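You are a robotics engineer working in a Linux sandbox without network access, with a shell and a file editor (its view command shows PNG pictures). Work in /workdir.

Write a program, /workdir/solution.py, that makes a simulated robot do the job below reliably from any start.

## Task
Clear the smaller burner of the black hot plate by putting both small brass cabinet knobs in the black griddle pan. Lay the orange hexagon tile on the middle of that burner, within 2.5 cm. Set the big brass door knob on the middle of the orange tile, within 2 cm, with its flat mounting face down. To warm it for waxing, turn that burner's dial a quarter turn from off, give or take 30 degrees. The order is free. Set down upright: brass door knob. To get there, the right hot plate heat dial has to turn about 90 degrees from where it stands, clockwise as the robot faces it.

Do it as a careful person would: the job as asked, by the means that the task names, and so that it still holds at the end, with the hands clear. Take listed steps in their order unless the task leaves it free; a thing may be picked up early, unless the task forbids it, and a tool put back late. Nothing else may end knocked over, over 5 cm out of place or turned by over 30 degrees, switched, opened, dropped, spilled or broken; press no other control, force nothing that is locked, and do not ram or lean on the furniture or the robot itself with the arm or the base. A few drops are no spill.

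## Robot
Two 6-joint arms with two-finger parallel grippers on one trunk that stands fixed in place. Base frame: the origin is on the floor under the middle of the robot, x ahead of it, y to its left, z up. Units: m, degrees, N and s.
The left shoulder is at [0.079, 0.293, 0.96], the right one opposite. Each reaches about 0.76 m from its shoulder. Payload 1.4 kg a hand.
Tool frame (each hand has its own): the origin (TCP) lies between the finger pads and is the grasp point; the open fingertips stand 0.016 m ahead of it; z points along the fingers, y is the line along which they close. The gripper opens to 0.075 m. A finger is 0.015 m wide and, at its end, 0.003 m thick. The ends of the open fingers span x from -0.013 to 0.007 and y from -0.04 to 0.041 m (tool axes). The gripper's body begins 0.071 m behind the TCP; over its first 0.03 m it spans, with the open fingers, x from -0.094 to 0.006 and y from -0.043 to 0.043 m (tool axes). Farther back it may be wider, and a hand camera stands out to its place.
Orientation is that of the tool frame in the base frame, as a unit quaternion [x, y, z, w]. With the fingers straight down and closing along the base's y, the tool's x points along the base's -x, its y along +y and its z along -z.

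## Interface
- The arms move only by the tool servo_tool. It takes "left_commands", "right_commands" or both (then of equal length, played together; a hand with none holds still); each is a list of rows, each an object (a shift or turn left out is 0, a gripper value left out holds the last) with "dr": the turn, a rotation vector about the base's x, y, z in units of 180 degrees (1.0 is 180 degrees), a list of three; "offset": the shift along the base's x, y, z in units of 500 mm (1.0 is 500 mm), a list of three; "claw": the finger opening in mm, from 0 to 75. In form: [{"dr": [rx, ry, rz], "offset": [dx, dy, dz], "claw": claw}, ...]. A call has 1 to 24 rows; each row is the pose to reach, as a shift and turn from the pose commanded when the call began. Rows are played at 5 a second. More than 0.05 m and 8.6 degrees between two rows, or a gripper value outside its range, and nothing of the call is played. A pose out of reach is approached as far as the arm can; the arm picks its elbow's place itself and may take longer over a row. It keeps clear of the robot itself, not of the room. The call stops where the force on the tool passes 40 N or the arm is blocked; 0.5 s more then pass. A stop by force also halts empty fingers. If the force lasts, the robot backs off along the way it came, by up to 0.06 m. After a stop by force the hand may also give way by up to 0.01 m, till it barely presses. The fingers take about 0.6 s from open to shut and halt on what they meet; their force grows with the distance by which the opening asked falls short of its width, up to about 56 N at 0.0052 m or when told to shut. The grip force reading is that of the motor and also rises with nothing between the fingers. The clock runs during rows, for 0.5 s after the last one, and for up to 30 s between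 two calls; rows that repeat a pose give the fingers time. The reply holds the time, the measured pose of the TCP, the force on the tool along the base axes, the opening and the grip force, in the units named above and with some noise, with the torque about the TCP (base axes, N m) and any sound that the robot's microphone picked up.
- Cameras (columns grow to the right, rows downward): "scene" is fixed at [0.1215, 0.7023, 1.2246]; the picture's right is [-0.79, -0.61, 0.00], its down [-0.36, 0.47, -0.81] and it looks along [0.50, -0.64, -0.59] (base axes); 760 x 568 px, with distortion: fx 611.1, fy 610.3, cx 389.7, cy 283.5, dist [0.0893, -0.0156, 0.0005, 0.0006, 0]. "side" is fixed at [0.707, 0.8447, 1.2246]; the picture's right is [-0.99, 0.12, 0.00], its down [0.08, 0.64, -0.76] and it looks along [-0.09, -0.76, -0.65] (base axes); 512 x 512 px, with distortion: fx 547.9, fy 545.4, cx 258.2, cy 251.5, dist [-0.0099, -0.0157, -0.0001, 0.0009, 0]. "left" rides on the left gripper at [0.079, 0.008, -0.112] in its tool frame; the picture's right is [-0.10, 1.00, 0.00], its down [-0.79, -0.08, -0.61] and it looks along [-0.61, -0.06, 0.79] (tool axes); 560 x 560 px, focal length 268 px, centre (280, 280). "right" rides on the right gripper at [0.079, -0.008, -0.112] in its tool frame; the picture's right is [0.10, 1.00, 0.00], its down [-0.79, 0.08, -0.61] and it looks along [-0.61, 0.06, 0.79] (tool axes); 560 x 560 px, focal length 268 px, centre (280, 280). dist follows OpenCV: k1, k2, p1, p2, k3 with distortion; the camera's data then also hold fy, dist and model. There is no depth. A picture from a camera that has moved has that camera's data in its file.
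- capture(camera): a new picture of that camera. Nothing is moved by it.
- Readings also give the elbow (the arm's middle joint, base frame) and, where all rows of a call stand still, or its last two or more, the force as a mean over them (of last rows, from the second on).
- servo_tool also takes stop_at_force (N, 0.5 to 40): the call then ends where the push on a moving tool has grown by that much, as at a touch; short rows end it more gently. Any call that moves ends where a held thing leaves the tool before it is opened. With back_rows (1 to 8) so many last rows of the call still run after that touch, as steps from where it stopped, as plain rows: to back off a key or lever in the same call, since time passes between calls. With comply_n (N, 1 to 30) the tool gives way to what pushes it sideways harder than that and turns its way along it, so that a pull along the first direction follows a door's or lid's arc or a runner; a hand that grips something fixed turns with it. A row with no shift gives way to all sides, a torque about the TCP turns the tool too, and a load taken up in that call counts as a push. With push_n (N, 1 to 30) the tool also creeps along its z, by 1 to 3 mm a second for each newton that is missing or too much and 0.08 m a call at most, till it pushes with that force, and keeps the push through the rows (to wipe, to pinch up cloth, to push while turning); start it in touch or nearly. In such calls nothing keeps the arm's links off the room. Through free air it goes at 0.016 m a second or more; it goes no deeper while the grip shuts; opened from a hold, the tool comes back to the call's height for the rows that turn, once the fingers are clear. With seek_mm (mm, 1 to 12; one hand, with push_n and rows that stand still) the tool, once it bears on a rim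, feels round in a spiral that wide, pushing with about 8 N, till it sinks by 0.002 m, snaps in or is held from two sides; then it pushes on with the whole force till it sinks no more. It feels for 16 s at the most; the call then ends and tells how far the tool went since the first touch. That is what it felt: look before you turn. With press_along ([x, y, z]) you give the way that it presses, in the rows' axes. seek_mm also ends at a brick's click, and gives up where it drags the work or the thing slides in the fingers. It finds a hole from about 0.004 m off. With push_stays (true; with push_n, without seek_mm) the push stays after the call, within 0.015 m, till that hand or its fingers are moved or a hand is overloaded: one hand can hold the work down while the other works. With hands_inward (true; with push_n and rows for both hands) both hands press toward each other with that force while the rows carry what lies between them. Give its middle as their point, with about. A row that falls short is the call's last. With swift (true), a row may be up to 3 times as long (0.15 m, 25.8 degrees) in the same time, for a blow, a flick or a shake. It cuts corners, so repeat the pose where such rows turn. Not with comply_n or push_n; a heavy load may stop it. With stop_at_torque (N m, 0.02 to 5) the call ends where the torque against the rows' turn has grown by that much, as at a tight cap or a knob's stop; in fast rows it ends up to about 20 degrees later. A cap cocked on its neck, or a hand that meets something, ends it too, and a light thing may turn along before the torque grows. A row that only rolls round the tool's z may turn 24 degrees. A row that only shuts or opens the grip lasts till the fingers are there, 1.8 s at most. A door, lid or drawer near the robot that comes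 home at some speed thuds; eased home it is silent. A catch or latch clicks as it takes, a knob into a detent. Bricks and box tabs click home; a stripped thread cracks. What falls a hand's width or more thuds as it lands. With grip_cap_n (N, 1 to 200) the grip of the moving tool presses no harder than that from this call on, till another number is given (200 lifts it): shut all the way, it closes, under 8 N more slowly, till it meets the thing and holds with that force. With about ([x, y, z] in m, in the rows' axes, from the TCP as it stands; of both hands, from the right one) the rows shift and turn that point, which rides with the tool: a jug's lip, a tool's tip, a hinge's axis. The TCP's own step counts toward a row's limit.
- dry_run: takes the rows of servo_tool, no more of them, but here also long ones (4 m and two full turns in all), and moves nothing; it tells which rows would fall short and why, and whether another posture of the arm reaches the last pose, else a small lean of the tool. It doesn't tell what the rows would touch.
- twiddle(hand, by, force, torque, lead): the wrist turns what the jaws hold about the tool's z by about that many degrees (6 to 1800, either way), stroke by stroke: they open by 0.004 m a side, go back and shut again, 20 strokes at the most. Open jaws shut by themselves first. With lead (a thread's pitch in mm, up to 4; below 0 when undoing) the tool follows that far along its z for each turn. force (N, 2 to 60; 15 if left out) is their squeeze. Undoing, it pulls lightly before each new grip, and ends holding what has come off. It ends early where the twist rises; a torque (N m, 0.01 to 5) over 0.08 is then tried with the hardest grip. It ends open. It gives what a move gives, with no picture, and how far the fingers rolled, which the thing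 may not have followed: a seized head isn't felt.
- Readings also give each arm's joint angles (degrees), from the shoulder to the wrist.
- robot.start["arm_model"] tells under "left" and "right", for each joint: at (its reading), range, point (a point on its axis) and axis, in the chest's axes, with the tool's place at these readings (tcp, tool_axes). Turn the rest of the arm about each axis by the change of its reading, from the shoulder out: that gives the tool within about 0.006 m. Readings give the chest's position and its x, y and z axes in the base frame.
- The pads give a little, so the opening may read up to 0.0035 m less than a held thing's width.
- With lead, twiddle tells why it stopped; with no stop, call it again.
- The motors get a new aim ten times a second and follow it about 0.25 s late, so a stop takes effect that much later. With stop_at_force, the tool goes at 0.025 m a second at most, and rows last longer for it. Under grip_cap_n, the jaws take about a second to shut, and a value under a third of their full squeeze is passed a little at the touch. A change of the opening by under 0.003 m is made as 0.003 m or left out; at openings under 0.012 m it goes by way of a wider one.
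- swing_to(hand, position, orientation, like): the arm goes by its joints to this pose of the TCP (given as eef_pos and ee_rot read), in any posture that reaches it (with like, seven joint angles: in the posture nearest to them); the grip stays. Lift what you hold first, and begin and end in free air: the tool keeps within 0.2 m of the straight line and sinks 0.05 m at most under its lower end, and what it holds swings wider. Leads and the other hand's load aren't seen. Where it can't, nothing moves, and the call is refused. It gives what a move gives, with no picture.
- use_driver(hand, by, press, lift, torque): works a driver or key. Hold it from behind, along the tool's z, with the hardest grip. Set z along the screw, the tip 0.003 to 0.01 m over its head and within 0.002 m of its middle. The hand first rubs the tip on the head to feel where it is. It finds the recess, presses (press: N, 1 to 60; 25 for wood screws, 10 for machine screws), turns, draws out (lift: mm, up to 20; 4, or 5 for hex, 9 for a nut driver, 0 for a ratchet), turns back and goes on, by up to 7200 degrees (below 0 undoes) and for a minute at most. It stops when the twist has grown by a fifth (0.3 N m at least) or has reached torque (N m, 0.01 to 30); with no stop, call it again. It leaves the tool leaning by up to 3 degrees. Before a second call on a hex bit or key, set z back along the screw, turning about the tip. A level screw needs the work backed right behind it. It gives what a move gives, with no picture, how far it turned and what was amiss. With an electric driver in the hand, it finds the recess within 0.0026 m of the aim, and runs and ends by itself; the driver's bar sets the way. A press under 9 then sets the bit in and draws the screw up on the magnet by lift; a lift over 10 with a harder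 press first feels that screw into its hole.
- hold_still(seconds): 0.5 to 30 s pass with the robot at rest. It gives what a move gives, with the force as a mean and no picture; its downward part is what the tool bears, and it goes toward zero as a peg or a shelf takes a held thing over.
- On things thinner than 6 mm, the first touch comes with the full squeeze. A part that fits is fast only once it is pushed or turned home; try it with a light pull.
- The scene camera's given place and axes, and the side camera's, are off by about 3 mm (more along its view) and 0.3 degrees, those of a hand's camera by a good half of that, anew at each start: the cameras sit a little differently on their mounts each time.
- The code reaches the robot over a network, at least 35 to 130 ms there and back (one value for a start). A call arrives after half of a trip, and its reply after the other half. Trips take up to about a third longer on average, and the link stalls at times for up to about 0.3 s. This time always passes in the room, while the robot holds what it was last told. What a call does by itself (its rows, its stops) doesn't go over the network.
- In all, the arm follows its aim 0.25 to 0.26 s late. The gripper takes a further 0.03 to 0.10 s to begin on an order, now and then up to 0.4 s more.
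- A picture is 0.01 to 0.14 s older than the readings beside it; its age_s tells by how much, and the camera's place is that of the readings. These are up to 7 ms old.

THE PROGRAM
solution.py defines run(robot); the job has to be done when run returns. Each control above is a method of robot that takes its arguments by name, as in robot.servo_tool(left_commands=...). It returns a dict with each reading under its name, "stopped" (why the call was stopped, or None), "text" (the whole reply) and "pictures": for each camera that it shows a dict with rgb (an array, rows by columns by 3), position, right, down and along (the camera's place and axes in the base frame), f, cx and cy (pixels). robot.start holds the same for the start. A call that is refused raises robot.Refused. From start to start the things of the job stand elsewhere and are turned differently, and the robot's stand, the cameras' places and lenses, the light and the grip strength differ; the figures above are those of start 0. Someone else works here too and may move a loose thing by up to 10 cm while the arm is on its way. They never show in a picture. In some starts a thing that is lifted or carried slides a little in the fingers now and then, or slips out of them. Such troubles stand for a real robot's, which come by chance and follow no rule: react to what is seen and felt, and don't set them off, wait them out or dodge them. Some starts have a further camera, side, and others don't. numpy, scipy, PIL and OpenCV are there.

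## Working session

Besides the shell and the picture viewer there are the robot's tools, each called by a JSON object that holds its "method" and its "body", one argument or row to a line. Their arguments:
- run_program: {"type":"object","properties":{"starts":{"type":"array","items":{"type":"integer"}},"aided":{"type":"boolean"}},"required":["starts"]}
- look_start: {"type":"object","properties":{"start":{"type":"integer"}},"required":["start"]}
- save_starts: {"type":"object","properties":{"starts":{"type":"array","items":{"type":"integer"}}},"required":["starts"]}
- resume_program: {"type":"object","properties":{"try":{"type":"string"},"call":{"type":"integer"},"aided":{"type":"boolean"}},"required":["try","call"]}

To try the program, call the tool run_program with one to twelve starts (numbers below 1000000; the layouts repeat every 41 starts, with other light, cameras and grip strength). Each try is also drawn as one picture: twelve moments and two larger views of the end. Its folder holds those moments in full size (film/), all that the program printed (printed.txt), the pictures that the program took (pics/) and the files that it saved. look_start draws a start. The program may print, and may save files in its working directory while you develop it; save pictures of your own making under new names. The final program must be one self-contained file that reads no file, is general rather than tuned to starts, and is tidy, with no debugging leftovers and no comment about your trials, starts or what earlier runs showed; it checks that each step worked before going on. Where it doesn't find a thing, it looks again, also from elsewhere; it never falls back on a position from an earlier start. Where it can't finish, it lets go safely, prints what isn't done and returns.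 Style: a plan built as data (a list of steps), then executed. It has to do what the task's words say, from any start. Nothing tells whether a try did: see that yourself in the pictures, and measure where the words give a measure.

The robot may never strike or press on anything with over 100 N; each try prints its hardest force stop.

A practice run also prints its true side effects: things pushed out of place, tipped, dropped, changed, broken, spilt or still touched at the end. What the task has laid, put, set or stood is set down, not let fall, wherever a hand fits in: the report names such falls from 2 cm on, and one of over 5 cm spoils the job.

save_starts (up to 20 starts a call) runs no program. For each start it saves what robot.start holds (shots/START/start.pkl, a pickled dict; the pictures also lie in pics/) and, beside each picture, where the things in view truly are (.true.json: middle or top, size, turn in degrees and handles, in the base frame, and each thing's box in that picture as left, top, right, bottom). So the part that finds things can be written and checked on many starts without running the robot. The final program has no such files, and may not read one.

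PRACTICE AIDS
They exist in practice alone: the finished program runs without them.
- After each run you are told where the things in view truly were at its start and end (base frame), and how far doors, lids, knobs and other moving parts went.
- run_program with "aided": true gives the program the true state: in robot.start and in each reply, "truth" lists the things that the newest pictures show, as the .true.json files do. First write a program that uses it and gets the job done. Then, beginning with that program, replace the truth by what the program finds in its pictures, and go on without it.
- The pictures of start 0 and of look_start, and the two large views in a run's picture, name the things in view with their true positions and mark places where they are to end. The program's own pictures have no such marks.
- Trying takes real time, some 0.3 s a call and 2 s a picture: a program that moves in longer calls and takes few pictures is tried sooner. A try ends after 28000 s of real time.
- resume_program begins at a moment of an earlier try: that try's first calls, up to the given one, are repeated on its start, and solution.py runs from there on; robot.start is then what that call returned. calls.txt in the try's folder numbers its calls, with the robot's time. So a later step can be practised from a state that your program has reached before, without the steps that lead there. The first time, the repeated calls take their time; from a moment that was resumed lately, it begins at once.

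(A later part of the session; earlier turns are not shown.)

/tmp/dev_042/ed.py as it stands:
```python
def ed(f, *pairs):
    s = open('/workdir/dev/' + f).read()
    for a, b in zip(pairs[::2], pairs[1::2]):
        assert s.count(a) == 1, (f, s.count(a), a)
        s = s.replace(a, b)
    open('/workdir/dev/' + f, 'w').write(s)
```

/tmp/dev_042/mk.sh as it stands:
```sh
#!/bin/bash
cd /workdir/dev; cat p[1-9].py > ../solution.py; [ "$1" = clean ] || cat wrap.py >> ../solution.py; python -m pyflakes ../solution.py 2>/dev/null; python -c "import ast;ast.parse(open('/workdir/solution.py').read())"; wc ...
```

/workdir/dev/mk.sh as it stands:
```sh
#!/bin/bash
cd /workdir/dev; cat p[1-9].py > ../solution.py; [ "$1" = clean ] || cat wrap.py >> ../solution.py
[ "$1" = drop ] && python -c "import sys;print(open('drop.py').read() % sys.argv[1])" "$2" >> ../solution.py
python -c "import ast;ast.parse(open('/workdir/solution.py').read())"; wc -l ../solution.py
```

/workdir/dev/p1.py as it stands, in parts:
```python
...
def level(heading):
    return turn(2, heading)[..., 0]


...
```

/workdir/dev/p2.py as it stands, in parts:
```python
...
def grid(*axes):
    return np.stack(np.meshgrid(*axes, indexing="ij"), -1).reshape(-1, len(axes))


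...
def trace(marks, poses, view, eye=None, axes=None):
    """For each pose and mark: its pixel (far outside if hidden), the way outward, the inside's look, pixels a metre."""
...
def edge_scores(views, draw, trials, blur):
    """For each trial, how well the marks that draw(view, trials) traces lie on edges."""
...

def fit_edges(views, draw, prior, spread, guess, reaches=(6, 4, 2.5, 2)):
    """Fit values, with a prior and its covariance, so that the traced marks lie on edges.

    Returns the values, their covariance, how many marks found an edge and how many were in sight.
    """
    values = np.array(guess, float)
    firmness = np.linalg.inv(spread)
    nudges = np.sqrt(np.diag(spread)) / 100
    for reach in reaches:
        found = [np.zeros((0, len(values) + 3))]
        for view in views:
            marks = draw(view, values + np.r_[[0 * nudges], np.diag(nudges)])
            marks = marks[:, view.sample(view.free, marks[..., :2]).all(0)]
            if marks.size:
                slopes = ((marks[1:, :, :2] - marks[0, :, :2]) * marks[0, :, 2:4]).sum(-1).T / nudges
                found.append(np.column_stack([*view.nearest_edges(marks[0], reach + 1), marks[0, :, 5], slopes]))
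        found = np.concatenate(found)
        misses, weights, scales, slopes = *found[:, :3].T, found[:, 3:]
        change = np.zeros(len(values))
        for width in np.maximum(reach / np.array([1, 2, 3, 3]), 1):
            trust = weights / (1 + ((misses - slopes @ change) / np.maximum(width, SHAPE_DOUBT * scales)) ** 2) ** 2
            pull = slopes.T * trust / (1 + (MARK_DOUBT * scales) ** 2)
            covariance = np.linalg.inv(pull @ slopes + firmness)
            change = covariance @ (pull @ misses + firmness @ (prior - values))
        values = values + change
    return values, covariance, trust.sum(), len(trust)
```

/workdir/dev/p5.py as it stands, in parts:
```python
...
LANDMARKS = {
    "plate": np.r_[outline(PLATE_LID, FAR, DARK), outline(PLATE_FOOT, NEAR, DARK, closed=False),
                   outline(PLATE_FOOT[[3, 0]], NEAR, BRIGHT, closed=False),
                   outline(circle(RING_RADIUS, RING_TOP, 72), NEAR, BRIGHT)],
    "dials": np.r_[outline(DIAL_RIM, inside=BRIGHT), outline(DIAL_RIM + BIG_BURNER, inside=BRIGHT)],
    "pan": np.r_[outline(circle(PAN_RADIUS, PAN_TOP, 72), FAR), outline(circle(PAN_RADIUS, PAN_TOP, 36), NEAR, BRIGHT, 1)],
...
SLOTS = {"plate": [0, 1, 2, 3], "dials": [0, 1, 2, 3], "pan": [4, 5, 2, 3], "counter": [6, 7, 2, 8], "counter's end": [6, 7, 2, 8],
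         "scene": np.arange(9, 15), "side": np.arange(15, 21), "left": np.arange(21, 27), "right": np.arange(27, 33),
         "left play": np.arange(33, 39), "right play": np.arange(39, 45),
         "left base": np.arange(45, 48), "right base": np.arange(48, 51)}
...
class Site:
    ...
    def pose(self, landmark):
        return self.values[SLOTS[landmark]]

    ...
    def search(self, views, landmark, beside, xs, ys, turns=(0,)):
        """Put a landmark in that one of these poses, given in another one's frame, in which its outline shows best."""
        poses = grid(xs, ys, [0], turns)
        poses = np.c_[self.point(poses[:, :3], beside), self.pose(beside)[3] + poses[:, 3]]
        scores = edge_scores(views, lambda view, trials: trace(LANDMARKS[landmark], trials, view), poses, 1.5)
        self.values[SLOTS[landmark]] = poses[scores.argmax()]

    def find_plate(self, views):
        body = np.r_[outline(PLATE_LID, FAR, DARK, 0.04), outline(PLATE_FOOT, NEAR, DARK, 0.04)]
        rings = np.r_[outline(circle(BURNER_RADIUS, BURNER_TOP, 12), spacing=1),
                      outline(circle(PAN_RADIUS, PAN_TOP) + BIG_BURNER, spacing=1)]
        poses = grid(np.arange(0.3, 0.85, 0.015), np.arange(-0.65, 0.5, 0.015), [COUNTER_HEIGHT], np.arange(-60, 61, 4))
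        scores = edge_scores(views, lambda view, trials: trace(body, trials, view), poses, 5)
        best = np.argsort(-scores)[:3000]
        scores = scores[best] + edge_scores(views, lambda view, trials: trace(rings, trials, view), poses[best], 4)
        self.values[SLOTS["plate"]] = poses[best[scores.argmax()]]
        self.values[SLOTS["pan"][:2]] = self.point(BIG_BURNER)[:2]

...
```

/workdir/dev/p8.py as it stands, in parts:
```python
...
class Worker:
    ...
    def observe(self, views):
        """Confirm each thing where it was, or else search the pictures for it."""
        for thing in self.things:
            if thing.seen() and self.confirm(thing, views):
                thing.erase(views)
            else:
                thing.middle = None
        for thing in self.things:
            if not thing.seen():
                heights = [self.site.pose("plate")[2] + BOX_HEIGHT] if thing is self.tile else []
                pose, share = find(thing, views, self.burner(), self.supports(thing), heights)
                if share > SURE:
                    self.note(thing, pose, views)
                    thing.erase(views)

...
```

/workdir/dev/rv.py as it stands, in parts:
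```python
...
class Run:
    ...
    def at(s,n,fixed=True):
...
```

```bash
cd /workdir/dev && cat > e.py <<'E'
from ed import ed
ed('p5.py','''    def find_plate(self, views):''','''    def follow_pan(self, views):
        """Take the pan to have been moved if its rim shows far better somewhere else."""
        shifts = grid(*[np.linspace(-0.12, 0.12, 61)] * 2, [0], [0])
        scores = outline_scores(views, LANDMARKS["pan"], self.pose("pan") + shifts, 2)
        if scores.max() > 1.5 * scores[np.linalg.norm(shifts, axis=1) < 0.01].max() + 1.5:
            slots = SLOTS["pan"][:2]
            self.values[slots] += shifts[scores.argmax(), :2]
            self.spread[slots, slots] += 0.005 ** 2

    def find_plate(self, views):''',
'''        scores = edge_scores(views, lambda view, trials: trace(LANDMARKS[landmark], trials, view), poses, 1.5)
        self.values[SLOTS[landmark]] = poses[scores.argmax()]''',
'''        self.values[SLOTS[landmark]] = poses[outline_scores(views, LANDMARKS[landmark], poses, 1.5).argmax()]''',
'''edge_scores(views, lambda view, trials: trace(body, trials, view), poses, 5)''','''outline_scores(views, body, poses, 5)''',
'''edge_scores(views, lambda view, trials: trace(rings, trials, view), poses[best], 4)''','''outline_scores(views, rings, poses[best], 4)''')
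ed('p2.py','''def fit_edges(views''','''def outline_scores(views, marks, poses, blur):
    """The same for the marks of one thing in each of these poses."""
    return edge_scores(views, lambda view, trials: trace(marks, trials, view), poses, blur)


def fit_edges(views''')
ed('p8.py','''        """Confirm each thing where it was, or else search the pictures for it."""
''','''        """Confirm each thing where it was, or else search the pictures for it."""
        self.site.follow_pan(views)
''')
E
python e.py && ./mk.sh && cat > t20.py <<'E'
exec(open('rv.py').read())
rng=np.random.default_rng(0)
for name in sys.argv[1:]:
    R=Run(name); fp=0; E={3:[],2:[]}; N=0
    for m in re.finditer(r'\[(\d+)\] observe (le|ri) sc( si)?',R.log):
        n=max([u['n'] for u in R.U if u['n']<=int(m[1])],default=None)
        if n is None: continue
        job,views=R.at(n)
        if len(views)<2: continue
        s=job.site; v0=s.values.copy(); N+=1
        for vs in (views, views[:2], views[1:], views[1:2]):
            s.follow_pan(vs); fp+=np.abs(s.values-v0).max()>0; s.values=v0.copy()
        for k in (3,2):
            s.values[4:6]+=rng.uniform(.03,.1)*level(rng.uniform(0,360))[:2]; s.follow_pan(views[:k]); E[k].append(round(1e3*np.linalg.norm(s.values-v0))); s.values=v0.copy()
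    print(name,N,'false',fp,E)
E
OMP_NUM_THREADS=1 python t20.py 058_start228 058_start229 058_start230 058_start232 058_start233 058_start236 058_start239 054_start206 055_start222 054_start201 055_start220 2>&1 | cut -c1-330; cat p1.py
```

```text
2011 ../solution.py
058_start228 8 false 0 {3: [2, 2, 2, 1, 1, 4, 2, 2], 2: [1, 1, 2, 1, 1, 3, 1, 2]}
058_start229 9 false 0 {3: [2, 2, 2, 1, 2, 2, 2, 2, 1], 2: [2, 2, 3, 1, 2, 1, 3, 2, 1]}
058_start230 8 false 0 {3: [2, 3, 2, 2, 2, 2, 1, 1], 2: [2, 2, 3, 2, 1, 1, 2, 1]}
058_start232 7 false 0 {3: [1, 1, 1, 0, 2, 1, 1], 2: [0, 4, 1, 2, 1, 2, 2]}
058_start233 10 false 0 {3: [2, 1, 3, 2, 2, 0, 1, 1, 1, 2], 2: [1, 2, 2, 2, 2, 1, 2, 1, 2, 1]}
058_start236 10 false 0 {3: [2, 1, 2, 2, 1, 3, 1, 2, 0, 2], 2: [3, 1, 2, 1, 1, 1, 2, 1, 2, 1]}
058_start239 8 false 0 {3: [2, 3, 2, 2, 1, 2, 1, 1], 2: [1, 2, 2, 1, 2, 1, 3, 1]}
054_start206 11 false 0 {3: [3, 1, 3, 2, 2, 3, 1, 2, 2, 1, 2], 2: [3, 1, 3, 2, 1, 1, 0, 2, 2, 1, 2]}
055_start222 8 false 0 {3: [2, 2, 1, 1, 2, 2, 1, 1], 2: [3, 2, 2, 3, 0, 3, 2, 3]}
054_start201 8 false 0 {3: [1, 2, 2, 1, 2, 2, 2, 1], 2: [1, 0, 2, 2, 1, 1, 1, 47]}
055_start220 8 false 0 {3: [2, 1, 2, 1, 1, 2, 2, 2], 2: [2, 1, 2, 3, 2, 2, 2, 2]}
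"""Clear the small burner, lay the tile on it, stand the door knob on the tile and turn the burner's dial.

Lengths are in metres and angles in degrees. Positions are in the robot's base frame unless said otherwise.
"""
from contextlib import suppress
from dataclasses import dataclass, replace
from itertools import cycle

import cv2
import numpy as np
from scipy.spatial.transform import Rotation

X, Y, Z = np.eye(3)


class Trouble(Exception):
    """A step did not go as planned."""


class Slip(Trouble):
    """The robot reports that a thing has left the fingers."""


# ---------------------------------------------------------------- geometry and arm kinematics

SIDES = {"left": 1, "right": -1}
UPPER_ARM, FOREARM, WRIST_LINK, WRIST_KINK = 0.264, 0.2522, 0.074, 13.76
WRIST_TO_TCP = np.array([0.044, 0.0, 0.1663])
JOINT_LOW = np.array([-100.0, -85.0, 7.0, -86.0, -86.0, -116.0])
JOINT_HIGH = np.array([100.0, 116.5, 135.0, 86.0, 86.0, 116.0])
LEAN = FOREARM / (UPPER_ARM + FOREARM)
BEND_ALONE = np.array([0.0, -LEAN, 1.0, LEAN - 1, 0.0, 0.0])
LEAST_GIVE = 1.5


def turn(axis, degrees):
    """Rotation matrices about axis 0, 1 or 2, one for each angle."""
    angle = np.radians(degrees)
    matrix = np.zeros(np.shape(angle) + (3, 3))
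    i, j = (axis + 1) % 3, (axis + 2) % 3
    matrix[..., axis, axis] = 1
    matrix[..., i, i] = matrix[..., j, j] = np.cos(angle)
    matrix[..., j, i] = np.sin(angle)
    matrix[..., i, j] = -np.sin(angle)
    return matrix


def spin(vector):
    """The rotation matrix of a rotation vector in degrees."""
    return Rotation.from_rotvec(vector, degrees=True).as_matrix()


def spin_between(start, end):
    """The rotation vector in degrees that turns the axes start into the axes end."""
    return Rotation.from_matrix(end @ np.swapaxes(start, -1, -2)).as_rotvec(degrees=True)


def attitude(heading, pitch, roll=0.0):
    """Tool axes for fingers that point along heading, pitch below level; at roll 0 they close level."""
    return turn(2, heading) @ turn(1, 90 + np.asarray(pitch)) @ turn(2, roll)


def level(heading):
    return turn(2, heading)[..., 0]


def heading_of(vector):
    return np.degrees(np.arctan2(vector[..., 1], vector[..., 0]))


def square_to(vector):
    """Two unit vectors at right angles to a vector and to each other."""
    return np.linalg.svd([vector])[2][1:]


def flat_distance(a, b):
    return np.linalg.norm((np.asarray(a) - b)[..., :2], axis=-1)


def arm_base(side):
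    return np.array([0.06, 0.3 * SIDES[side], 0.96])


def skeleton(base, joints):
    """Shoulder, elbow, first wrist joint, second wrist joint and the tool's axes."""
    swivel, lift, bend, nod, wag, roll = np.moveaxis(np.asarray(joints, float), -1, 0)
    plane = turn(2, swivel)
    hand = plane @ turn(1, lift + bend + WRIST_KINK + nod)
    shoulder = base + 0.02 * plane[..., 0]
    elbow = shoulder + UPPER_ARM * (plane @ turn(1, lift))[..., 2]
    wrist = elbow + FOREARM * (plane @ turn(1, lift + bend))[..., 2]
    return shoulder, elbow, wrist, wrist + WRIST_LINK * hand[..., 2], hand @ turn(0, wag) @ turn(2, roll)


def forward(base, joints):
    """The TCP and the tool's axes at these joint angles."""
    *_, wrist, axes = skeleton(base, joints)
    return wrist + axes @ WRIST_TO_TCP, axes


def elbow_give(shift, joints):
    """The part of a base shift that lies along the arm, in square degrees of the elbow's bend.

    The elbow bends by this over its angle to make up that part, which leaves a stretched arm too short.
    """
    along = (turn(2, joints[..., 0]) @ turn(1, joints[..., 1] + LEAN * joints[..., 2]))[..., 2]
    return np.abs((shift * along).sum(-1)) * (1 / UPPER_ARM + 1 / FOREARM) * np.degrees(1) ** 2


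def shortened(shift, joints):
    """The joint angles that show how far an arm with a shifted base truly reaches."""
    give = elbow_give(shift, joints)
    bend = np.maximum(joints[..., 2], np.sqrt(give))
    return joints + (np.hypot(bend, give / bend) - joints[..., 2])[..., None] * BEND_ALONE


def lengthened(shift, joints):
    """The inverse of shortened."""
    give, square = elbow_give(shift, joints), joints[..., 2] ** 2 / 2
    bend = np.sqrt(np.maximum(square + np.sqrt(np.maximum(square ** 2 - give ** 2, 0)), LEAST_GIVE * give))
    return joints + (bend - joints[..., 2])[..., None] * BEND_ALONE


def inverse(base, tcp, axes, offset, shift=0.0):
    """The joint angles that come nearest to tool poses, and how much farther the arm could reach (below 0: too far).

    The joints' ranges are moved by the offset; the base stands off its true place by the shift.
    """
    wrist = tcp - axes @ WRIST_TO_TCP - base
    swivel = heading_of(wrist)
    rest = turn(2, -swivel) @ axes
    slope = np.arctan2(rest[..., 0, 2], rest[..., 2, 2]) % (2 * np.pi)
    wag = -np.arcsin(np.clip(rest[..., 1, 2], -1, 1))
    roll = np.arctan2(rest[..., 1, 0], rest[..., 1, 1])
    out = np.hypot(wrist[..., 0], wrist[..., 1]) - 0.02 - WRIST_LINK * np.sin(slope)
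    up = wrist[..., 2] - WRIST_LINK * np.cos(slope)
    span, aim = np.hypot(out, up), np.degrees(np.arctan2(out, up)) % 360
    give = elbow_give(shift, np.stack([swivel, aim, 0 * aim], -1))
    least = np.maximum(np.clip((aim - JOINT_HIGH[1] - offset[1]) / LEAN, JOINT_LOW[2], 150), np.sqrt(LEAST_GIVE * give))
    longest = np.abs(UPPER_ARM + FOREARM * np.exp(1j * np.radians(np.hypot(least, give / least))))
    bend = np.arccos(np.maximum((np.minimum(span, longest) ** 2 - UPPER_ARM ** 2 - FOREARM ** 2) / (2 * UPPER_ARM * FOREARM), -1))
    lift = np.radians(aim) - np.arctan2(FOREARM * np.sin(bend), UPPER_ARM + FOREARM * np.cos(bend))
    nod = slope - lift - bend - np.radians(WRIST_KINK)
    return np.stack([swivel, *np.degrees([lift, bend, nod, wag, roll])], -1), longest - span
```

```bash
cd /workdir/dev && ./mk.sh clean && grep -nE 'truth|open\(|pickle|imwrite|TODO|start [0-9]|print\(' ../solution.py; awk 'length>140' ../solution.py | wc -l
```

```text
1913 ../solution.py
1880:        print(f"Trouble: {trouble}")
1884:        print(f"Trouble while letting go: {trouble}")
1908:            print(f"Next: {step.aim}")
1913:    print("Not done: " + "; ".join(undone) if undone else "The job is done.")
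0
```

{"method": "run_program", "body": {
  "starts": [240,241,242,243,244,245,246,247,248,249,250,251],
  "aided": false
}}

```text
start 240: the program ran to its end; ended at 329 s after 160 calls; force stops 0; side effects: none; picture: runs/061_start240/film.png
truly, at the start (base frame, m): cabinet knob middle [0.59, -0.02, 0.527], turned 180.0 degrees; griddle pan middle [0.686, 0.167, 0.537], turned -30.0 degrees; cabinet knob middle [0.65, 0.0, 0.527], turned 180.0 degrees; hexagon floor tile middle [0.5, -0.27, 0.493], turned 180.0 degrees; right plate top [0.64, -0.035, 0.515], turned -90.0 degrees; brass door knob middle [0.634, -0.237, 0.472], turned 24.0 degrees; right hot plate heat dial middle [0.499, -0.035, 0.479], turned to 210.0 degrees (shut 210.0, open 0.0); soda cup middle [0.53, -0.525, 0.815], turned 180.0 degrees; left hot plate heat dial middle [0.499, 0.215, 0.479], turned to 210.0 degrees (shut 210.0, open 0.0); finish nail box middle [0.5, -0.27, 0.465], turned 180.0 degrees; hot plate middle [0.635, 0.09, 0.477], turned -90.0 degrees
truly, at the end (base frame, m): cabinet knob middle [0.622, 0.239, 0.532], turned -156.0 degrees; griddle pan middle [0.686, 0.167, 0.537], turned -30.0 degrees; cabinet knob middle [0.621, 0.17, 0.532], turned -171.0 degrees; hexagon floor tile middle [0.642, -0.03, 0.518], turned -125.0 degrees; right plate top [0.64, -0.035, 0.515], turned -90.0 degrees; brass door knob middle [0.643, -0.028, 0.554], turned 58.0 degrees; right hot plate heat dial middle [0.498, -0.035, 0.479], turned to 119.2 degrees (shut 210.0, open 0.0); soda cup middle [0.53, -0.525, 0.815], turned 180.0 degrees
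truly, parts that move: right hot plate heat dial turns from 210 (shut) to 0 (open) degrees: 210 at the start, 119.2 to 210 on the way, 119.2 at the end; left hot plate heat dial turns from 210 (shut) to 0 (open) degrees: 210 at the start, 210 to 210 on the way, 210 at the end; microwave door turns from 0 (shut) to 100 (open) degrees: 0 at the start, 0 to 0 on the way, 0 at the end
Next: one cabinet knob in the pan
Next: both cabinet knobs in the pan
Next: both cabinet knobs in the pan
Next: the tile drawn over an edge
Next: the tile on the burner
Next: the door knob upright on the tile's middle
Next: the dial a quarter turn from off
The job is done.

start 241: the program ran to its end; ended at 371 s after 182 calls; force stops 0; side effects: none; picture: runs/061_start241/film.png
truly, at the start (base frame, m): cabinet knob middle [0.509, -0.396, 0.527], turned 135.0 degrees; griddle pan middle [0.709, -0.331, 0.537], turned -75.0 degrees; cabinet knob middle [0.566, -0.424, 0.527], turned 135.0 degrees; hexagon floor tile middle [0.269, -0.509, 0.493], turned 135.0 degrees; right plate top [0.534, -0.442, 0.515], turned -135.0 degrees; brass door knob middle [0.374, -0.575, 0.472], turned -8.0 degrees; right hot plate heat dial middle [0.434, -0.342, 0.479], turned to 210.0 degrees (shut 210.0, open 0.0); soda cup middle [0.11, -0.711, 0.815], turned 135.0 degrees; finish nail box middle [0.269, -0.509, 0.465], turned 135.0 degrees
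truly, at the end (base frame, m): cabinet knob middle [0.628, -0.259, 0.532], turned 151.0 degrees; griddle pan middle [0.709, -0.331, 0.537], turned -75.0 degrees; cabinet knob middle [0.662, -0.314, 0.532], turned 148.0 degrees; hexagon floor tile middle [0.54, -0.445, 0.518], turned -158.0 degrees; right plate top [0.534, -0.442, 0.515], turned -135.0 degrees; brass door knob middle [0.544, -0.445, 0.554], turned -10.0 degrees; right hot plate heat dial middle [0.434, -0.342, 0.479], turned to 120.6 degrees (shut 210.0, open 0.0); soda cup middle [0.11, -0.711, 0.815], turned 135.0 degrees
truly, parts that move: right hot plate heat dial turns from 210 (shut) to 0 (open) degrees: 210 at the start, 120.6 to 210 on the way, 120.6 at the end; left hot plate heat dial turns from 210 (shut) to 0 (open) degrees: 210 at the start, 210 to 210 on the way, 210 at the end; microwave door turns from 0 (shut) to 100 (open) degrees: 0 at the start, 0 to 0 on the way, 0 at the end
Next: one cabinet knob in the pan
Next: both cabinet knobs in the pan
Next: the tile drawn over an edge
Next: the tile drawn over an edge
Next: the tile on the burner
Next: the door knob upright on the tile's middle
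Trouble: the right arm was stopped: stopped in row 6 (right hand): the held thing left the tool; the commanded pose is now the measured one
Next: the door knob upright on the tile's middle
Next: the dial a quarter turn from off
Next: the dial a quarter turn from off
The job is done.

start 242: the program ran to its end; ended at 305 s after 142 calls; force stops 0; side effects: none; picture: runs/061_start242/film.png
truly, at the start (base frame, m): cabinet knob middle [0.54, -0.02, 0.527], turned 180.0 degrees; griddle pan middle [0.636, 0.167, 0.537], turned -30.0 degrees; cabinet knob middle [0.6, 0.0, 0.527], turned 180.0 degrees; hexagon floor tile middle [0.45, -0.27, 0.493], turned 180.0 degrees; right plate top [0.59, -0.035, 0.515], turned -90.0 degrees; brass door knob middle [0.559, -0.256, 0.472], turned 85.0 degrees; right hot plate heat dial middle [0.449, -0.035, 0.479], turned to 210.0 degrees (shut 210.0, open 0.0); soda cup middle [0.48, -0.525, 0.815], turned 180.0 degrees; takeout box middle [0.65, -0.56, 0.77], turned -90.0 degrees; finish nail box middle [0.45, -0.27, 0.465], turned 180.0 degrees; left hot plate heat dial middle [0.449, 0.215, 0.479], turned to 210.0 degrees (shut 210.0, open 0.0); hot plate middle [0.585, 0.09, 0.477], turned -90.0 degrees; microwave door middle [0.398, -0.664, 0.591], turned to 0.0 degrees (shut 0.0, open 100.0)
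truly, at the end (base frame, m): cabinet knob middle [0.567, 0.239, 0.532], turned -154.0 degrees; griddle pan middle [0.636, 0.167, 0.537], turned -30.0 degrees; cabinet knob middle [0.57, 0.169, 0.532], turned -166.0 degrees; hexagon floor tile middle [0.594, -0.034, 0.518], turned 166.0 degrees; right plate top [0.589, -0.035, 0.515], turned -90.0 degrees; brass door knob middle [0.594, -0.033, 0.554], turned 106.0 degrees; right hot plate heat dial middle [0.448, -0.035, 0.479], turned to 122.6 degrees (shut 210.0, open 0.0)
truly, parts that move: right hot plate heat dial turns from 210 (shut) to 0 (open) degrees: 210 at the start, 122.6 to 210 on the way, 122.6 at the end; left hot plate heat dial turns from 210 (shut) to 0 (open) degrees: 210 at the start, 210 to 210 on the way, 210 at the end; microwave door turns from 0 (shut) to 100 (open) degrees: 0 at the start, 0 to 0 on the way, 0 at the end
Next: one cabinet knob in the pan
Next: both cabinet knobs in the pan
Next: the tile drawn over an edge
Next: the tile on the burner
Next: the door knob upright on the tile's middle
Next: the dial a quarter turn from off
The job is done.

start 243: the program ran to its end; ended at 318 s after 138 calls; force stops 0; side effects: none; picture: runs/061_start243/film.png
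truly, at the start (base frame, m): cabinet knob middle [0.54, 0.08, 0.527], turned 180.0 degrees; griddle pan middle [0.636, 0.267, 0.537], turned -30.0 degrees; cabinet knob middle [0.6, 0.1, 0.527], turned 180.0 degrees; hexagon floor tile middle [0.45, -0.17, 0.493], turned 180.0 degrees; right plate top [0.59, 0.065, 0.515], turned -90.0 degrees; brass door knob middle [0.575, -0.128, 0.472], turned 161.0 degrees; right hot plate heat dial middle [0.449, 0.065, 0.479], turned to 210.0 degrees (shut 210.0, open 0.0); soda cup middle [0.48, -0.425, 0.815], turned 180.0 degrees; finish nail box middle [0.45, -0.17, 0.465], turned 180.0 degrees; left hot plate heat dial middle [0.449, 0.315, 0.479], turned to 210.0 degrees (shut 210.0, open 0.0); hot plate middle [0.585, 0.19, 0.477], turned -90.0 degrees; takeout box middle [0.65, -0.46, 0.77], turned -90.0 degrees
truly, at the end (base frame, m): cabinet knob middle [0.57, 0.338, 0.532], turned -151.0 degrees; griddle pan middle [0.635, 0.267, 0.537], turned -30.0 degrees; cabinet knob middle [0.569, 0.268, 0.532], turned -163.0 degrees; hexagon floor tile middle [0.593, 0.067, 0.518], turned -118.0 degrees; right plate top [0.589, 0.065, 0.515], turned -90.0 degrees; brass door knob middle [0.596, 0.067, 0.554], turned 147.0 degrees; right hot plate heat dial middle [0.448, 0.065, 0.479], turned to 115.7 degrees (shut 210.0, open 0.0); soda cup middle [0.48, -0.425, 0.815], turned 180.0 degrees
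truly, parts that move: right hot plate heat dial turns from 210 (shut) to 0 (open) degrees: 210 at the start, 115.7 to 210 on the way, 115.7 at the end; left hot plate heat dial turns from 210 (shut) to 0 (open) degrees: 210 at the start, 210 to 210 on the way, 210 at the end; microwave door turns from 0 (shut) to 100 (open) degrees: 0 at the start, 0 to 0 on the way, 0 at the end
Next: one cabinet knob in the pan
Next: both cabinet knobs in the pan
Next: the tile drawn over an edge
Next: the tile on the burner
Next: the door knob upright on the tile's middle
Next: the dial a quarter turn from off
The job is done.

start 244: the program ran to its end; ended at 398 s after 168 calls; force stops 0; side effects: none; picture: runs/061_start244/film.png
truly, at the start (base frame, m): cabinet knob middle [0.54, 0.18, 0.527], turned -180.0 degrees; griddle pan middle [0.636, 0.367, 0.537], turned -30.0 degrees; cabinet knob middle [0.6, 0.2, 0.527], turned -180.0 degrees; hexagon floor tile middle [0.45, -0.07, 0.493], turned 180.0 degrees; right plate top [0.59, 0.165, 0.515], turned -90.0 degrees; brass door knob middle [0.556, -0.081, 0.472], turned 67.0 degrees; right hot plate heat dial middle [0.449, 0.165, 0.479], turned to 210.0 degrees (shut 210.0, open 0.0); soda cup middle [0.48, -0.325, 0.815], turned 180.0 degrees; finish nail box middle [0.45, -0.07, 0.465], turned 180.0 degrees; left hot plate heat dial middle [0.449, 0.415, 0.479], turned to 210.0 degrees (shut 210.0, open 0.0); hot plate middle [0.585, 0.29, 0.477], turned -90.0 degrees; takeout box middle [0.65, -0.36, 0.77], turned -90.0 degrees
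truly, at the end (base frame, m): cabinet knob middle [0.573, 0.441, 0.532], turned -151.0 degrees; griddle pan middle [0.636, 0.367, 0.537], turned -30.0 degrees; cabinet knob middle [0.572, 0.37, 0.532], turned -162.0 degrees; hexagon floor tile middle [0.596, 0.164, 0.518], turned -159.0 degrees; right plate top [0.59, 0.165, 0.515], turned -90.0 degrees; brass door knob middle [0.593, 0.165, 0.554], turned 113.0 degrees; right hot plate heat dial middle [0.448, 0.165, 0.479], turned to 119.5 degrees (shut 210.0, open 0.0); soda cup middle [0.48, -0.325, 0.815], turned 180.0 degrees; takeout box middle [0.52, -0.54, 0.76], turned -90.0 degrees; microwave door middle [0.398, -0.464, 0.591], turned to 0.0 degrees (shut 0.0, open 100.0); takeout box middle [0.65, -0.36, 0.77], turned -90.0 degrees
truly, parts that move: right hot plate heat dial turns from 210 (shut) to 0 (open) degrees: 210 at the start, 119.5 to 210 on the way, 119.5 at the end; left hot plate heat dial turns from 210 (shut) to 0 (open) degrees: 210 at the start, 210 to 210 on the way, 210 at the end; microwave door turns from 0 (shut) to 100 (open) degrees: 0 at the start, 0 to 0 on the way, 0 at the end
Next: one cabinet knob in the pan
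Next: both cabinet knobs in the pan
Next: the tile drawn over an edge
Next: the tile on the burner
Next: the door knob upright on the tile's middle
Next: the door knob upright on the tile's middle
Next: the dial a quarter turn from off
The job is done.

start 245: the program ran to its end; ended at 299 s after 143 calls; force stops 0; side effects: none; picture: runs/061_start245/film.png
truly, at the start (base frame, m): cabinet knob middle [0.54, -0.02, 0.527], turned 180.0 degrees; griddle pan middle [0.636, 0.167, 0.537], turned -30.0 degrees; cabinet knob middle [0.6, 0.0, 0.527], turned 180.0 degrees; hexagon floor tile middle [0.45, -0.27, 0.493], turned 180.0 degrees; right plate top [0.59, -0.035, 0.515], turned -90.0 degrees; brass door knob middle [0.556, -0.315, 0.472], turned -155.0 degrees; right hot plate heat dial middle [0.449, -0.035, 0.479], turned to 210.0 degrees (shut 210.0, open 0.0); soda cup middle [0.48, -0.525, 0.815], turned 180.0 degrees; finish nail box middle [0.45, -0.27, 0.465], turned 180.0 degrees; creamer jar lid middle [0.528, 0.622, 0.534], turned -110.0 degrees; plate middle [0.485, 0.47, 0.451], turned 180.0 degrees; creamer jar middle [0.528, 0.622, 0.489], turned -110.0 degrees
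truly, at the end (base frame, m): cabinet knob middle [0.57, 0.239, 0.532], turned -154.0 degrees; griddle pan middle [0.636, 0.167, 0.537], turned -30.0 degrees; cabinet knob middle [0.569, 0.169, 0.532], turned -168.0 degrees; hexagon floor tile middle [0.594, -0.032, 0.518], turned 167.0 degrees; right plate top [0.59, -0.035, 0.515], turned -90.0 degrees; brass door knob middle [0.596, -0.028, 0.554], turned -127.0 degrees; right hot plate heat dial middle [0.448, -0.035, 0.479], turned to 121.9 degrees (shut 210.0, open 0.0); soda cup middle [0.48, -0.525, 0.815], turned 180.0 degrees
truly, parts that move: right hot plate heat dial turns from 210 (shut) to 0 (open) degrees: 210 at the start, 121.8 to 210 on the way, 121.9 at the end; left hot plate heat dial turns from 210 (shut) to 0 (open) degrees: 210 at the start, 210 to 210 on the way, 210 at the end; microwave door turns from 0 (shut) to 100 (open) degrees: 0 at the start, 0 to 0 on the way, 0 at the end
Next: one cabinet knob in the pan
Next: both cabinet knobs in the pan
Next: the tile drawn over an edge
Next: the tile on the burner
Next: the door knob upright on the tile's middle
Next: the dial a quarter turn from off
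The job is done.

start 246: the program ran to its end; ended at 358 s after 166 calls; force stops 0; side effects: none; picture: runs/061_start246/film.png
truly, at the start (base frame, m): cabinet knob middle [0.59, 0.03, 0.527], turned 180.0 degrees; griddle pan middle [0.686, 0.217, 0.537], turned -30.0 degrees; cabinet knob middle [0.65, 0.05, 0.527], turned 180.0 degrees; hexagon floor tile middle [0.5, -0.22, 0.493], turned 180.0 degrees; right plate top [0.64, 0.015, 0.515], turned -90.0 degrees; brass door knob middle [0.619, -0.248, 0.472], turned 51.0 degrees; right hot plate heat dial middle [0.499, 0.015, 0.479], turned to 210.0 degrees (shut 210.0, open 0.0); soda cup middle [0.53, -0.475, 0.815], turned 180.0 degrees; finish nail box middle [0.5, -0.22, 0.465], turned 180.0 degrees; takeout box middle [0.7, -0.51, 0.77], turned -90.0 degrees; left hot plate heat dial middle [0.499, 0.265, 0.479], turned to 210.0 degrees (shut 210.0, open 0.0); microwave door middle [0.448, -0.614, 0.591], turned to 0.0 degrees (shut 0.0, open 100.0)
truly, at the end (base frame, m): cabinet knob middle [0.617, 0.289, 0.532], turned -155.0 degrees; griddle pan middle [0.686, 0.217, 0.537], turned -30.0 degrees; cabinet knob middle [0.619, 0.218, 0.532], turned -166.0 degrees; hexagon floor tile middle [0.644, 0.014, 0.518], turned -124.0 degrees; right plate top [0.64, 0.015, 0.515], turned -90.0 degrees; brass door knob middle [0.647, 0.017, 0.554], turned 57.0 degrees; right hot plate heat dial middle [0.498, 0.015, 0.479], turned to 120.0 degrees (shut 210.0, open 0.0); soda cup middle [0.53, -0.475, 0.815], turned 180.0 degrees
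truly, parts that move: right hot plate heat dial turns from 210 (shut) to 0 (open) degrees: 210 at the start, 120 to 210 on the way, 120 at the end; left hot plate heat dial turns from 210 (shut) to 0 (open) degrees: 210 at the start, 210 to 210 on the way, 210 at the end; microwave door turns from 0 (shut) to 100 (open) degrees: 0 at the start, 0 to 0 on the way, 0 at the end
Next: one cabinet knob in the pan
Next: both cabinet knobs in the pan
Next: the tile drawn over an edge
Next: the tile drawn over an edge
Next: the tile on the burner
Next: the door knob upright on the tile's middle
Next: the dial a quarter turn from off
Next: the dial a quarter turn from off
The job is done.

start 247: the program ran to its end; ended at 401 s after 191 calls; force stops 0; side effects: none; picture: runs/061_start247/film.png
truly, at the start (base frame, m): cabinet knob middle [0.467, 0.226, 0.527], turned -135.0 degrees; griddle pan middle [0.402, 0.426, 0.537], turned 15.0 degrees; cabinet knob middle [0.495, 0.283, 0.527], turned -135.0 degrees; hexagon floor tile middle [0.58, -0.014, 0.493], turned -135.0 degrees; right plate top [0.513, 0.251, 0.515], turned -45.0 degrees; brass door knob middle [0.655, 0.095, 0.472], turned -87.0 degrees; right hot plate heat dial middle [0.413, 0.151, 0.479], turned to 210.0 degrees (shut 210.0, open 0.0); hot plate middle [0.421, 0.336, 0.477], turned -45.0 degrees; left hot plate heat dial middle [0.236, 0.328, 0.479], turned to 210.0 degrees (shut 210.0, open 0.0)
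truly, at the end (base frame, m): cabinet knob middle [0.359, 0.431, 0.532], turned -97.0 degrees; griddle pan middle [0.402, 0.426, 0.537], turned 15.0 degrees; cabinet knob middle [0.389, 0.375, 0.532], turned -111.0 degrees; hexagon floor tile middle [0.517, 0.254, 0.518], turned -82.0 degrees; right plate top [0.512, 0.251, 0.515], turned -45.0 degrees; brass door knob middle [0.522, 0.253, 0.554], turned -73.0 degrees; right hot plate heat dial middle [0.412, 0.151, 0.479], turned to 122.9 degrees (shut 210.0, open 0.0)
truly, parts that move: right hot plate heat dial turns from 210 (shut) to 0 (open) degrees: 210 at the start, 122.9 to 210 on the way, 122.9 at the end; left hot plate heat dial turns from 210 (shut) to 0 (open) degrees: 210 at the start, 210 to 210 on the way, 210 at the end; microwave door turns from 0 (shut) to 100 (open) degrees: 0 at the start, 0 to 0 on the way, 0 at the end
Next: one cabinet knob in the pan
Next: both cabinet knobs in the pan
Trouble: the second cabinet knob is no longer where it was
Next: both cabinet knobs in the pan
Next: the tile drawn over an edge
Next: the tile on the burner
Next: the door knob upright on the tile's middle
Next: the door knob upright on the tile's middle
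Next: the door knob upright on the tile's middle
Next: the dial a quarter turn from off
The job is done.

start 248: the program ran to its end; ended at 319 s after 152 calls; force stops 0; side effects: none; picture: runs/061_start248/film.png
truly, at the start (base frame, m): cabinet knob middle [0.54, -0.02, 0.527], turned 180.0 degrees; griddle pan middle [0.636, 0.167, 0.537], turned -30.0 degrees; cabinet knob middle [0.6, 0.0, 0.527], turned 180.0 degrees; hexagon floor tile middle [0.45, -0.27, 0.493], turned 180.0 degrees; right plate top [0.59, -0.035, 0.515], turned -90.0 degrees; brass door knob middle [0.579, -0.294, 0.472], turned 31.0 degrees; right hot plate heat dial middle [0.449, -0.035, 0.479], turned to 210.0 degrees (shut 210.0, open 0.0); soda cup middle [0.48, -0.525, 0.815], turned 180.0 degrees; left hot plate heat dial middle [0.449, 0.215, 0.479], turned to 210.0 degrees (shut 210.0, open 0.0); takeout box middle [0.65, -0.56, 0.77], turned -90.0 degrees; finish nail box middle [0.45, -0.27, 0.465], turned 180.0 degrees; hot plate middle [0.585, 0.09, 0.477], turned -90.0 degrees
truly, at the end (base frame, m): cabinet knob middle [0.572, 0.239, 0.532], turned -153.0 degrees; griddle pan middle [0.636, 0.167, 0.537], turned -30.0 degrees; cabinet knob middle [0.569, 0.168, 0.532], turned -167.0 degrees; hexagon floor tile middle [0.597, -0.034, 0.518], turned -116.0 degrees; right plate top [0.59, -0.035, 0.515], turned -90.0 degrees; brass door knob middle [0.598, -0.033, 0.554], turned 57.0 degrees; right hot plate heat dial middle [0.449, -0.035, 0.479], turned to 120.7 degrees (shut 210.0, open 0.0); soda cup middle [0.48, -0.525, 0.815], turned 180.0 degrees
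truly, parts that move: right hot plate heat dial turns from 210 (shut) to 0 (open) degrees: 210 at the start, 120.7 to 210 on the way, 120.7 at the end; left hot plate heat dial turns from 210 (shut) to 0 (open) degrees: 210 at the start, 210 to 210 on the way, 210 at the end; microwave door turns from 0 (shut) to 100 (open) degrees: 0 at the start, 0 to 0 on the way, 0 at the end
Next: one cabinet knob in the pan
Next: both cabinet knobs in the pan
Next: the tile drawn over an edge
Next: the tile on the burner
Next: the door knob upright on the tile's middle
Next: the dial a quarter turn from off
Next: the dial a quarter turn from off
The job is done.

start 249: the program ran to its end; ended at 385 s after 173 calls; force stops 0; side effects: none; picture: runs/061_start249/film.png
truly, at the start (base frame, m): cabinet knob middle [0.59, 0.13, 0.527], turned 180.0 degrees; griddle pan middle [0.686, 0.317, 0.537], turned -30.0 degrees; cabinet knob middle [0.65, 0.15, 0.527], turned 180.0 degrees; hexagon floor tile middle [0.5, -0.12, 0.493], turned 180.0 degrees; right plate top [0.64, 0.115, 0.515], turned -90.0 degrees; brass door knob middle [0.599, -0.178, 0.472], turned -8.0 degrees; right hot plate heat dial middle [0.499, 0.115, 0.479], turned to 210.0 degrees (shut 210.0, open 0.0); soda cup middle [0.53, -0.375, 0.815], turned 180.0 degrees; finish nail box middle [0.5, -0.12, 0.465], turned 180.0 degrees; takeout box middle [0.7, -0.41, 0.77], turned -90.0 degrees
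truly, at the end (base frame, m): cabinet knob middle [0.619, 0.39, 0.532], turned -150.0 degrees; griddle pan middle [0.686, 0.317, 0.537], turned -30.0 degrees; cabinet knob middle [0.626, 0.318, 0.532], turned -157.0 degrees; hexagon floor tile middle [0.646, 0.115, 0.518], turned -151.0 degrees; right plate top [0.64, 0.115, 0.515], turned -90.0 degrees; brass door knob middle [0.647, 0.113, 0.554], turned 42.0 degrees; right hot plate heat dial middle [0.499, 0.115, 0.479], turned to 120.2 degrees (shut 210.0, open 0.0); soda cup middle [0.53, -0.375, 0.815], turned 180.0 degrees; microwave door middle [0.448, -0.514, 0.591], turned to 0.0 degrees (shut 0.0, open 100.0); takeout box middle [0.57, -0.59, 0.76], turned -90.0 degrees
truly, parts that move: right hot plate heat dial turns from 210 (shut) to 0 (open) degrees: 210 at the start, 120.2 to 210 on the way, 120.2 at the end; microwave door turns from 0 (shut) to 100 (open) degrees: 0 at the start, 0 to 0 on the way, 0 at the end; left hot plate heat dial turns from 210 (shut) to 0 (open) degrees: 210 at the start, 210 to 210 on the way, 210 at the end
Next: one cabinet knob in the pan
Next: both cabinet knobs in the pan
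Next: the tile drawn over an edge
Next: the tile on the burner
Next: the door knob upright on the tile's middle
Next: the door knob upright on the tile's middle
Next: the dial a quarter turn from off
The job is done.

start 250: the program ran to its end; ended at 305 s after 135 calls; force stops 0; side effects: none; picture: runs/061_start250/film.png
truly, at the start (base frame, m): cabinet knob middle [0.54, -0.02, 0.527], turned 180.0 degrees; griddle pan middle [0.636, 0.167, 0.537], turned -30.0 degrees; cabinet knob middle [0.6, 0.0, 0.527], turned 180.0 degrees; hexagon floor tile middle [0.45, -0.27, 0.493], turned 180.0 degrees; right plate top [0.59, -0.035, 0.515], turned -90.0 degrees; brass door knob middle [0.549, -0.214, 0.472], turned -165.0 degrees; right hot plate heat dial middle [0.449, -0.035, 0.479], turned to 210.0 degrees (shut 210.0, open 0.0); soda cup middle [0.48, -0.525, 0.815], turned 180.0 degrees; finish nail box middle [0.45, -0.27, 0.465], turned 180.0 degrees; left hot plate heat dial middle [0.449, 0.215, 0.479], turned to 210.0 degrees (shut 210.0, open 0.0); hot plate middle [0.585, 0.09, 0.477], turned -90.0 degrees
truly, at the end (base frame, m): cabinet knob middle [0.57, 0.24, 0.532], turned -152.0 degrees; griddle pan middle [0.636, 0.167, 0.537], turned -30.0 degrees; cabinet knob middle [0.573, 0.167, 0.532], turned -166.0 degrees; hexagon floor tile middle [0.593, -0.033, 0.518], turned 167.0 degrees; right plate top [0.59, -0.035, 0.515], turned -90.0 degrees; brass door knob middle [0.594, -0.032, 0.554], turned -148.0 degrees; right hot plate heat dial middle [0.448, -0.035, 0.479], turned to 122.1 degrees (shut 210.0, open 0.0); soda cup middle [0.48, -0.525, 0.815], turned 180.0 degrees
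truly, parts that move: right hot plate heat dial turns from 210 (shut) to 0 (open) degrees: 210 at the start, 122.1 to 210 on the way, 122.1 at the end; left hot plate heat dial turns from 210 (shut) to 0 (open) degrees: 210 at the start, 210 to 210 on the way, 210 at the end; microwave door turns from 0 (shut) to 100 (open) degrees: 0 at the start, 0 to 0 on the way, 0 at the end
Next: one cabinet knob in the pan
Next: both cabinet knobs in the pan
Next: the tile drawn over an edge
Next: the tile on the burner
Next: the door knob upright on the tile's middle
Next: the dial a quarter turn from off
The job is done.

start 251: the program ran to its end; ended at 311 s after 147 calls; force stops 0; side effects: none; picture: runs/061_start251/film.png
truly, at the start (base frame, m): cabinet knob middle [0.59, 0.03, 0.527], turned 180.0 degrees; griddle pan middle [0.686, 0.217, 0.537], turned -30.0 degrees; cabinet knob middle [0.65, 0.05, 0.527], turned 180.0 degrees; hexagon floor tile middle [0.5, -0.22, 0.493], turned 180.0 degrees; right plate top [0.64, 0.015, 0.515], turned -90.0 degrees; brass door knob middle [0.608, -0.169, 0.472], turned -41.0 degrees; right hot plate heat dial middle [0.499, 0.015, 0.479], turned to 210.0 degrees (shut 210.0, open 0.0); soda cup middle [0.53, -0.475, 0.815], turned 180.0 degrees; finish nail box middle [0.5, -0.22, 0.465], turned 180.0 degrees; left hot plate heat dial middle [0.499, 0.265, 0.479], turned to 210.0 degrees (shut 210.0, open 0.0); takeout box middle [0.7, -0.51, 0.77], turned -90.0 degrees; microwave door middle [0.448, -0.614, 0.591], turned to 0.0 degrees (shut 0.0, open 100.0); hot plate middle [0.635, 0.14, 0.477], turned -90.0 degrees
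truly, at the end (base frame, m): cabinet knob middle [0.619, 0.29, 0.532], turned -156.0 degrees; griddle pan middle [0.685, 0.217, 0.537], turned -30.0 degrees; cabinet knob middle [0.619, 0.218, 0.532], turned -166.0 degrees; hexagon floor tile middle [0.644, 0.016, 0.518], turned -126.0 degrees; right plate top [0.64, 0.015, 0.515], turned -90.0 degrees; brass door knob middle [0.646, 0.016, 0.554], turned -56.0 degrees; right hot plate heat dial middle [0.498, 0.015, 0.479], turned to 124.7 degrees (shut 210.0, open 0.0); soda cup middle [0.53, -0.475, 0.815], turned 180.0 degrees
truly, parts that move: right hot plate heat dial turns from 210 (shut) to 0 (open) degrees: 210 at the start, 124.6 to 210 on the way, 124.7 at the end; left hot plate heat dial turns from 210 (shut) to 0 (open) degrees: 210 at the start, 210 to 210 on the way, 210 at the end; microwave door turns from 0 (shut) to 100 (open) degrees: 0 at the start, 0 to 0 on the way, 0 at the end
Next: one cabinet knob in the pan
Next: both cabinet knobs in the pan
Next: the tile drawn over an edge
Next: the tile on the burner
Next: the door knob upright on the tile's middle
Next: the dial a quarter turn from off
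The job is done.
```

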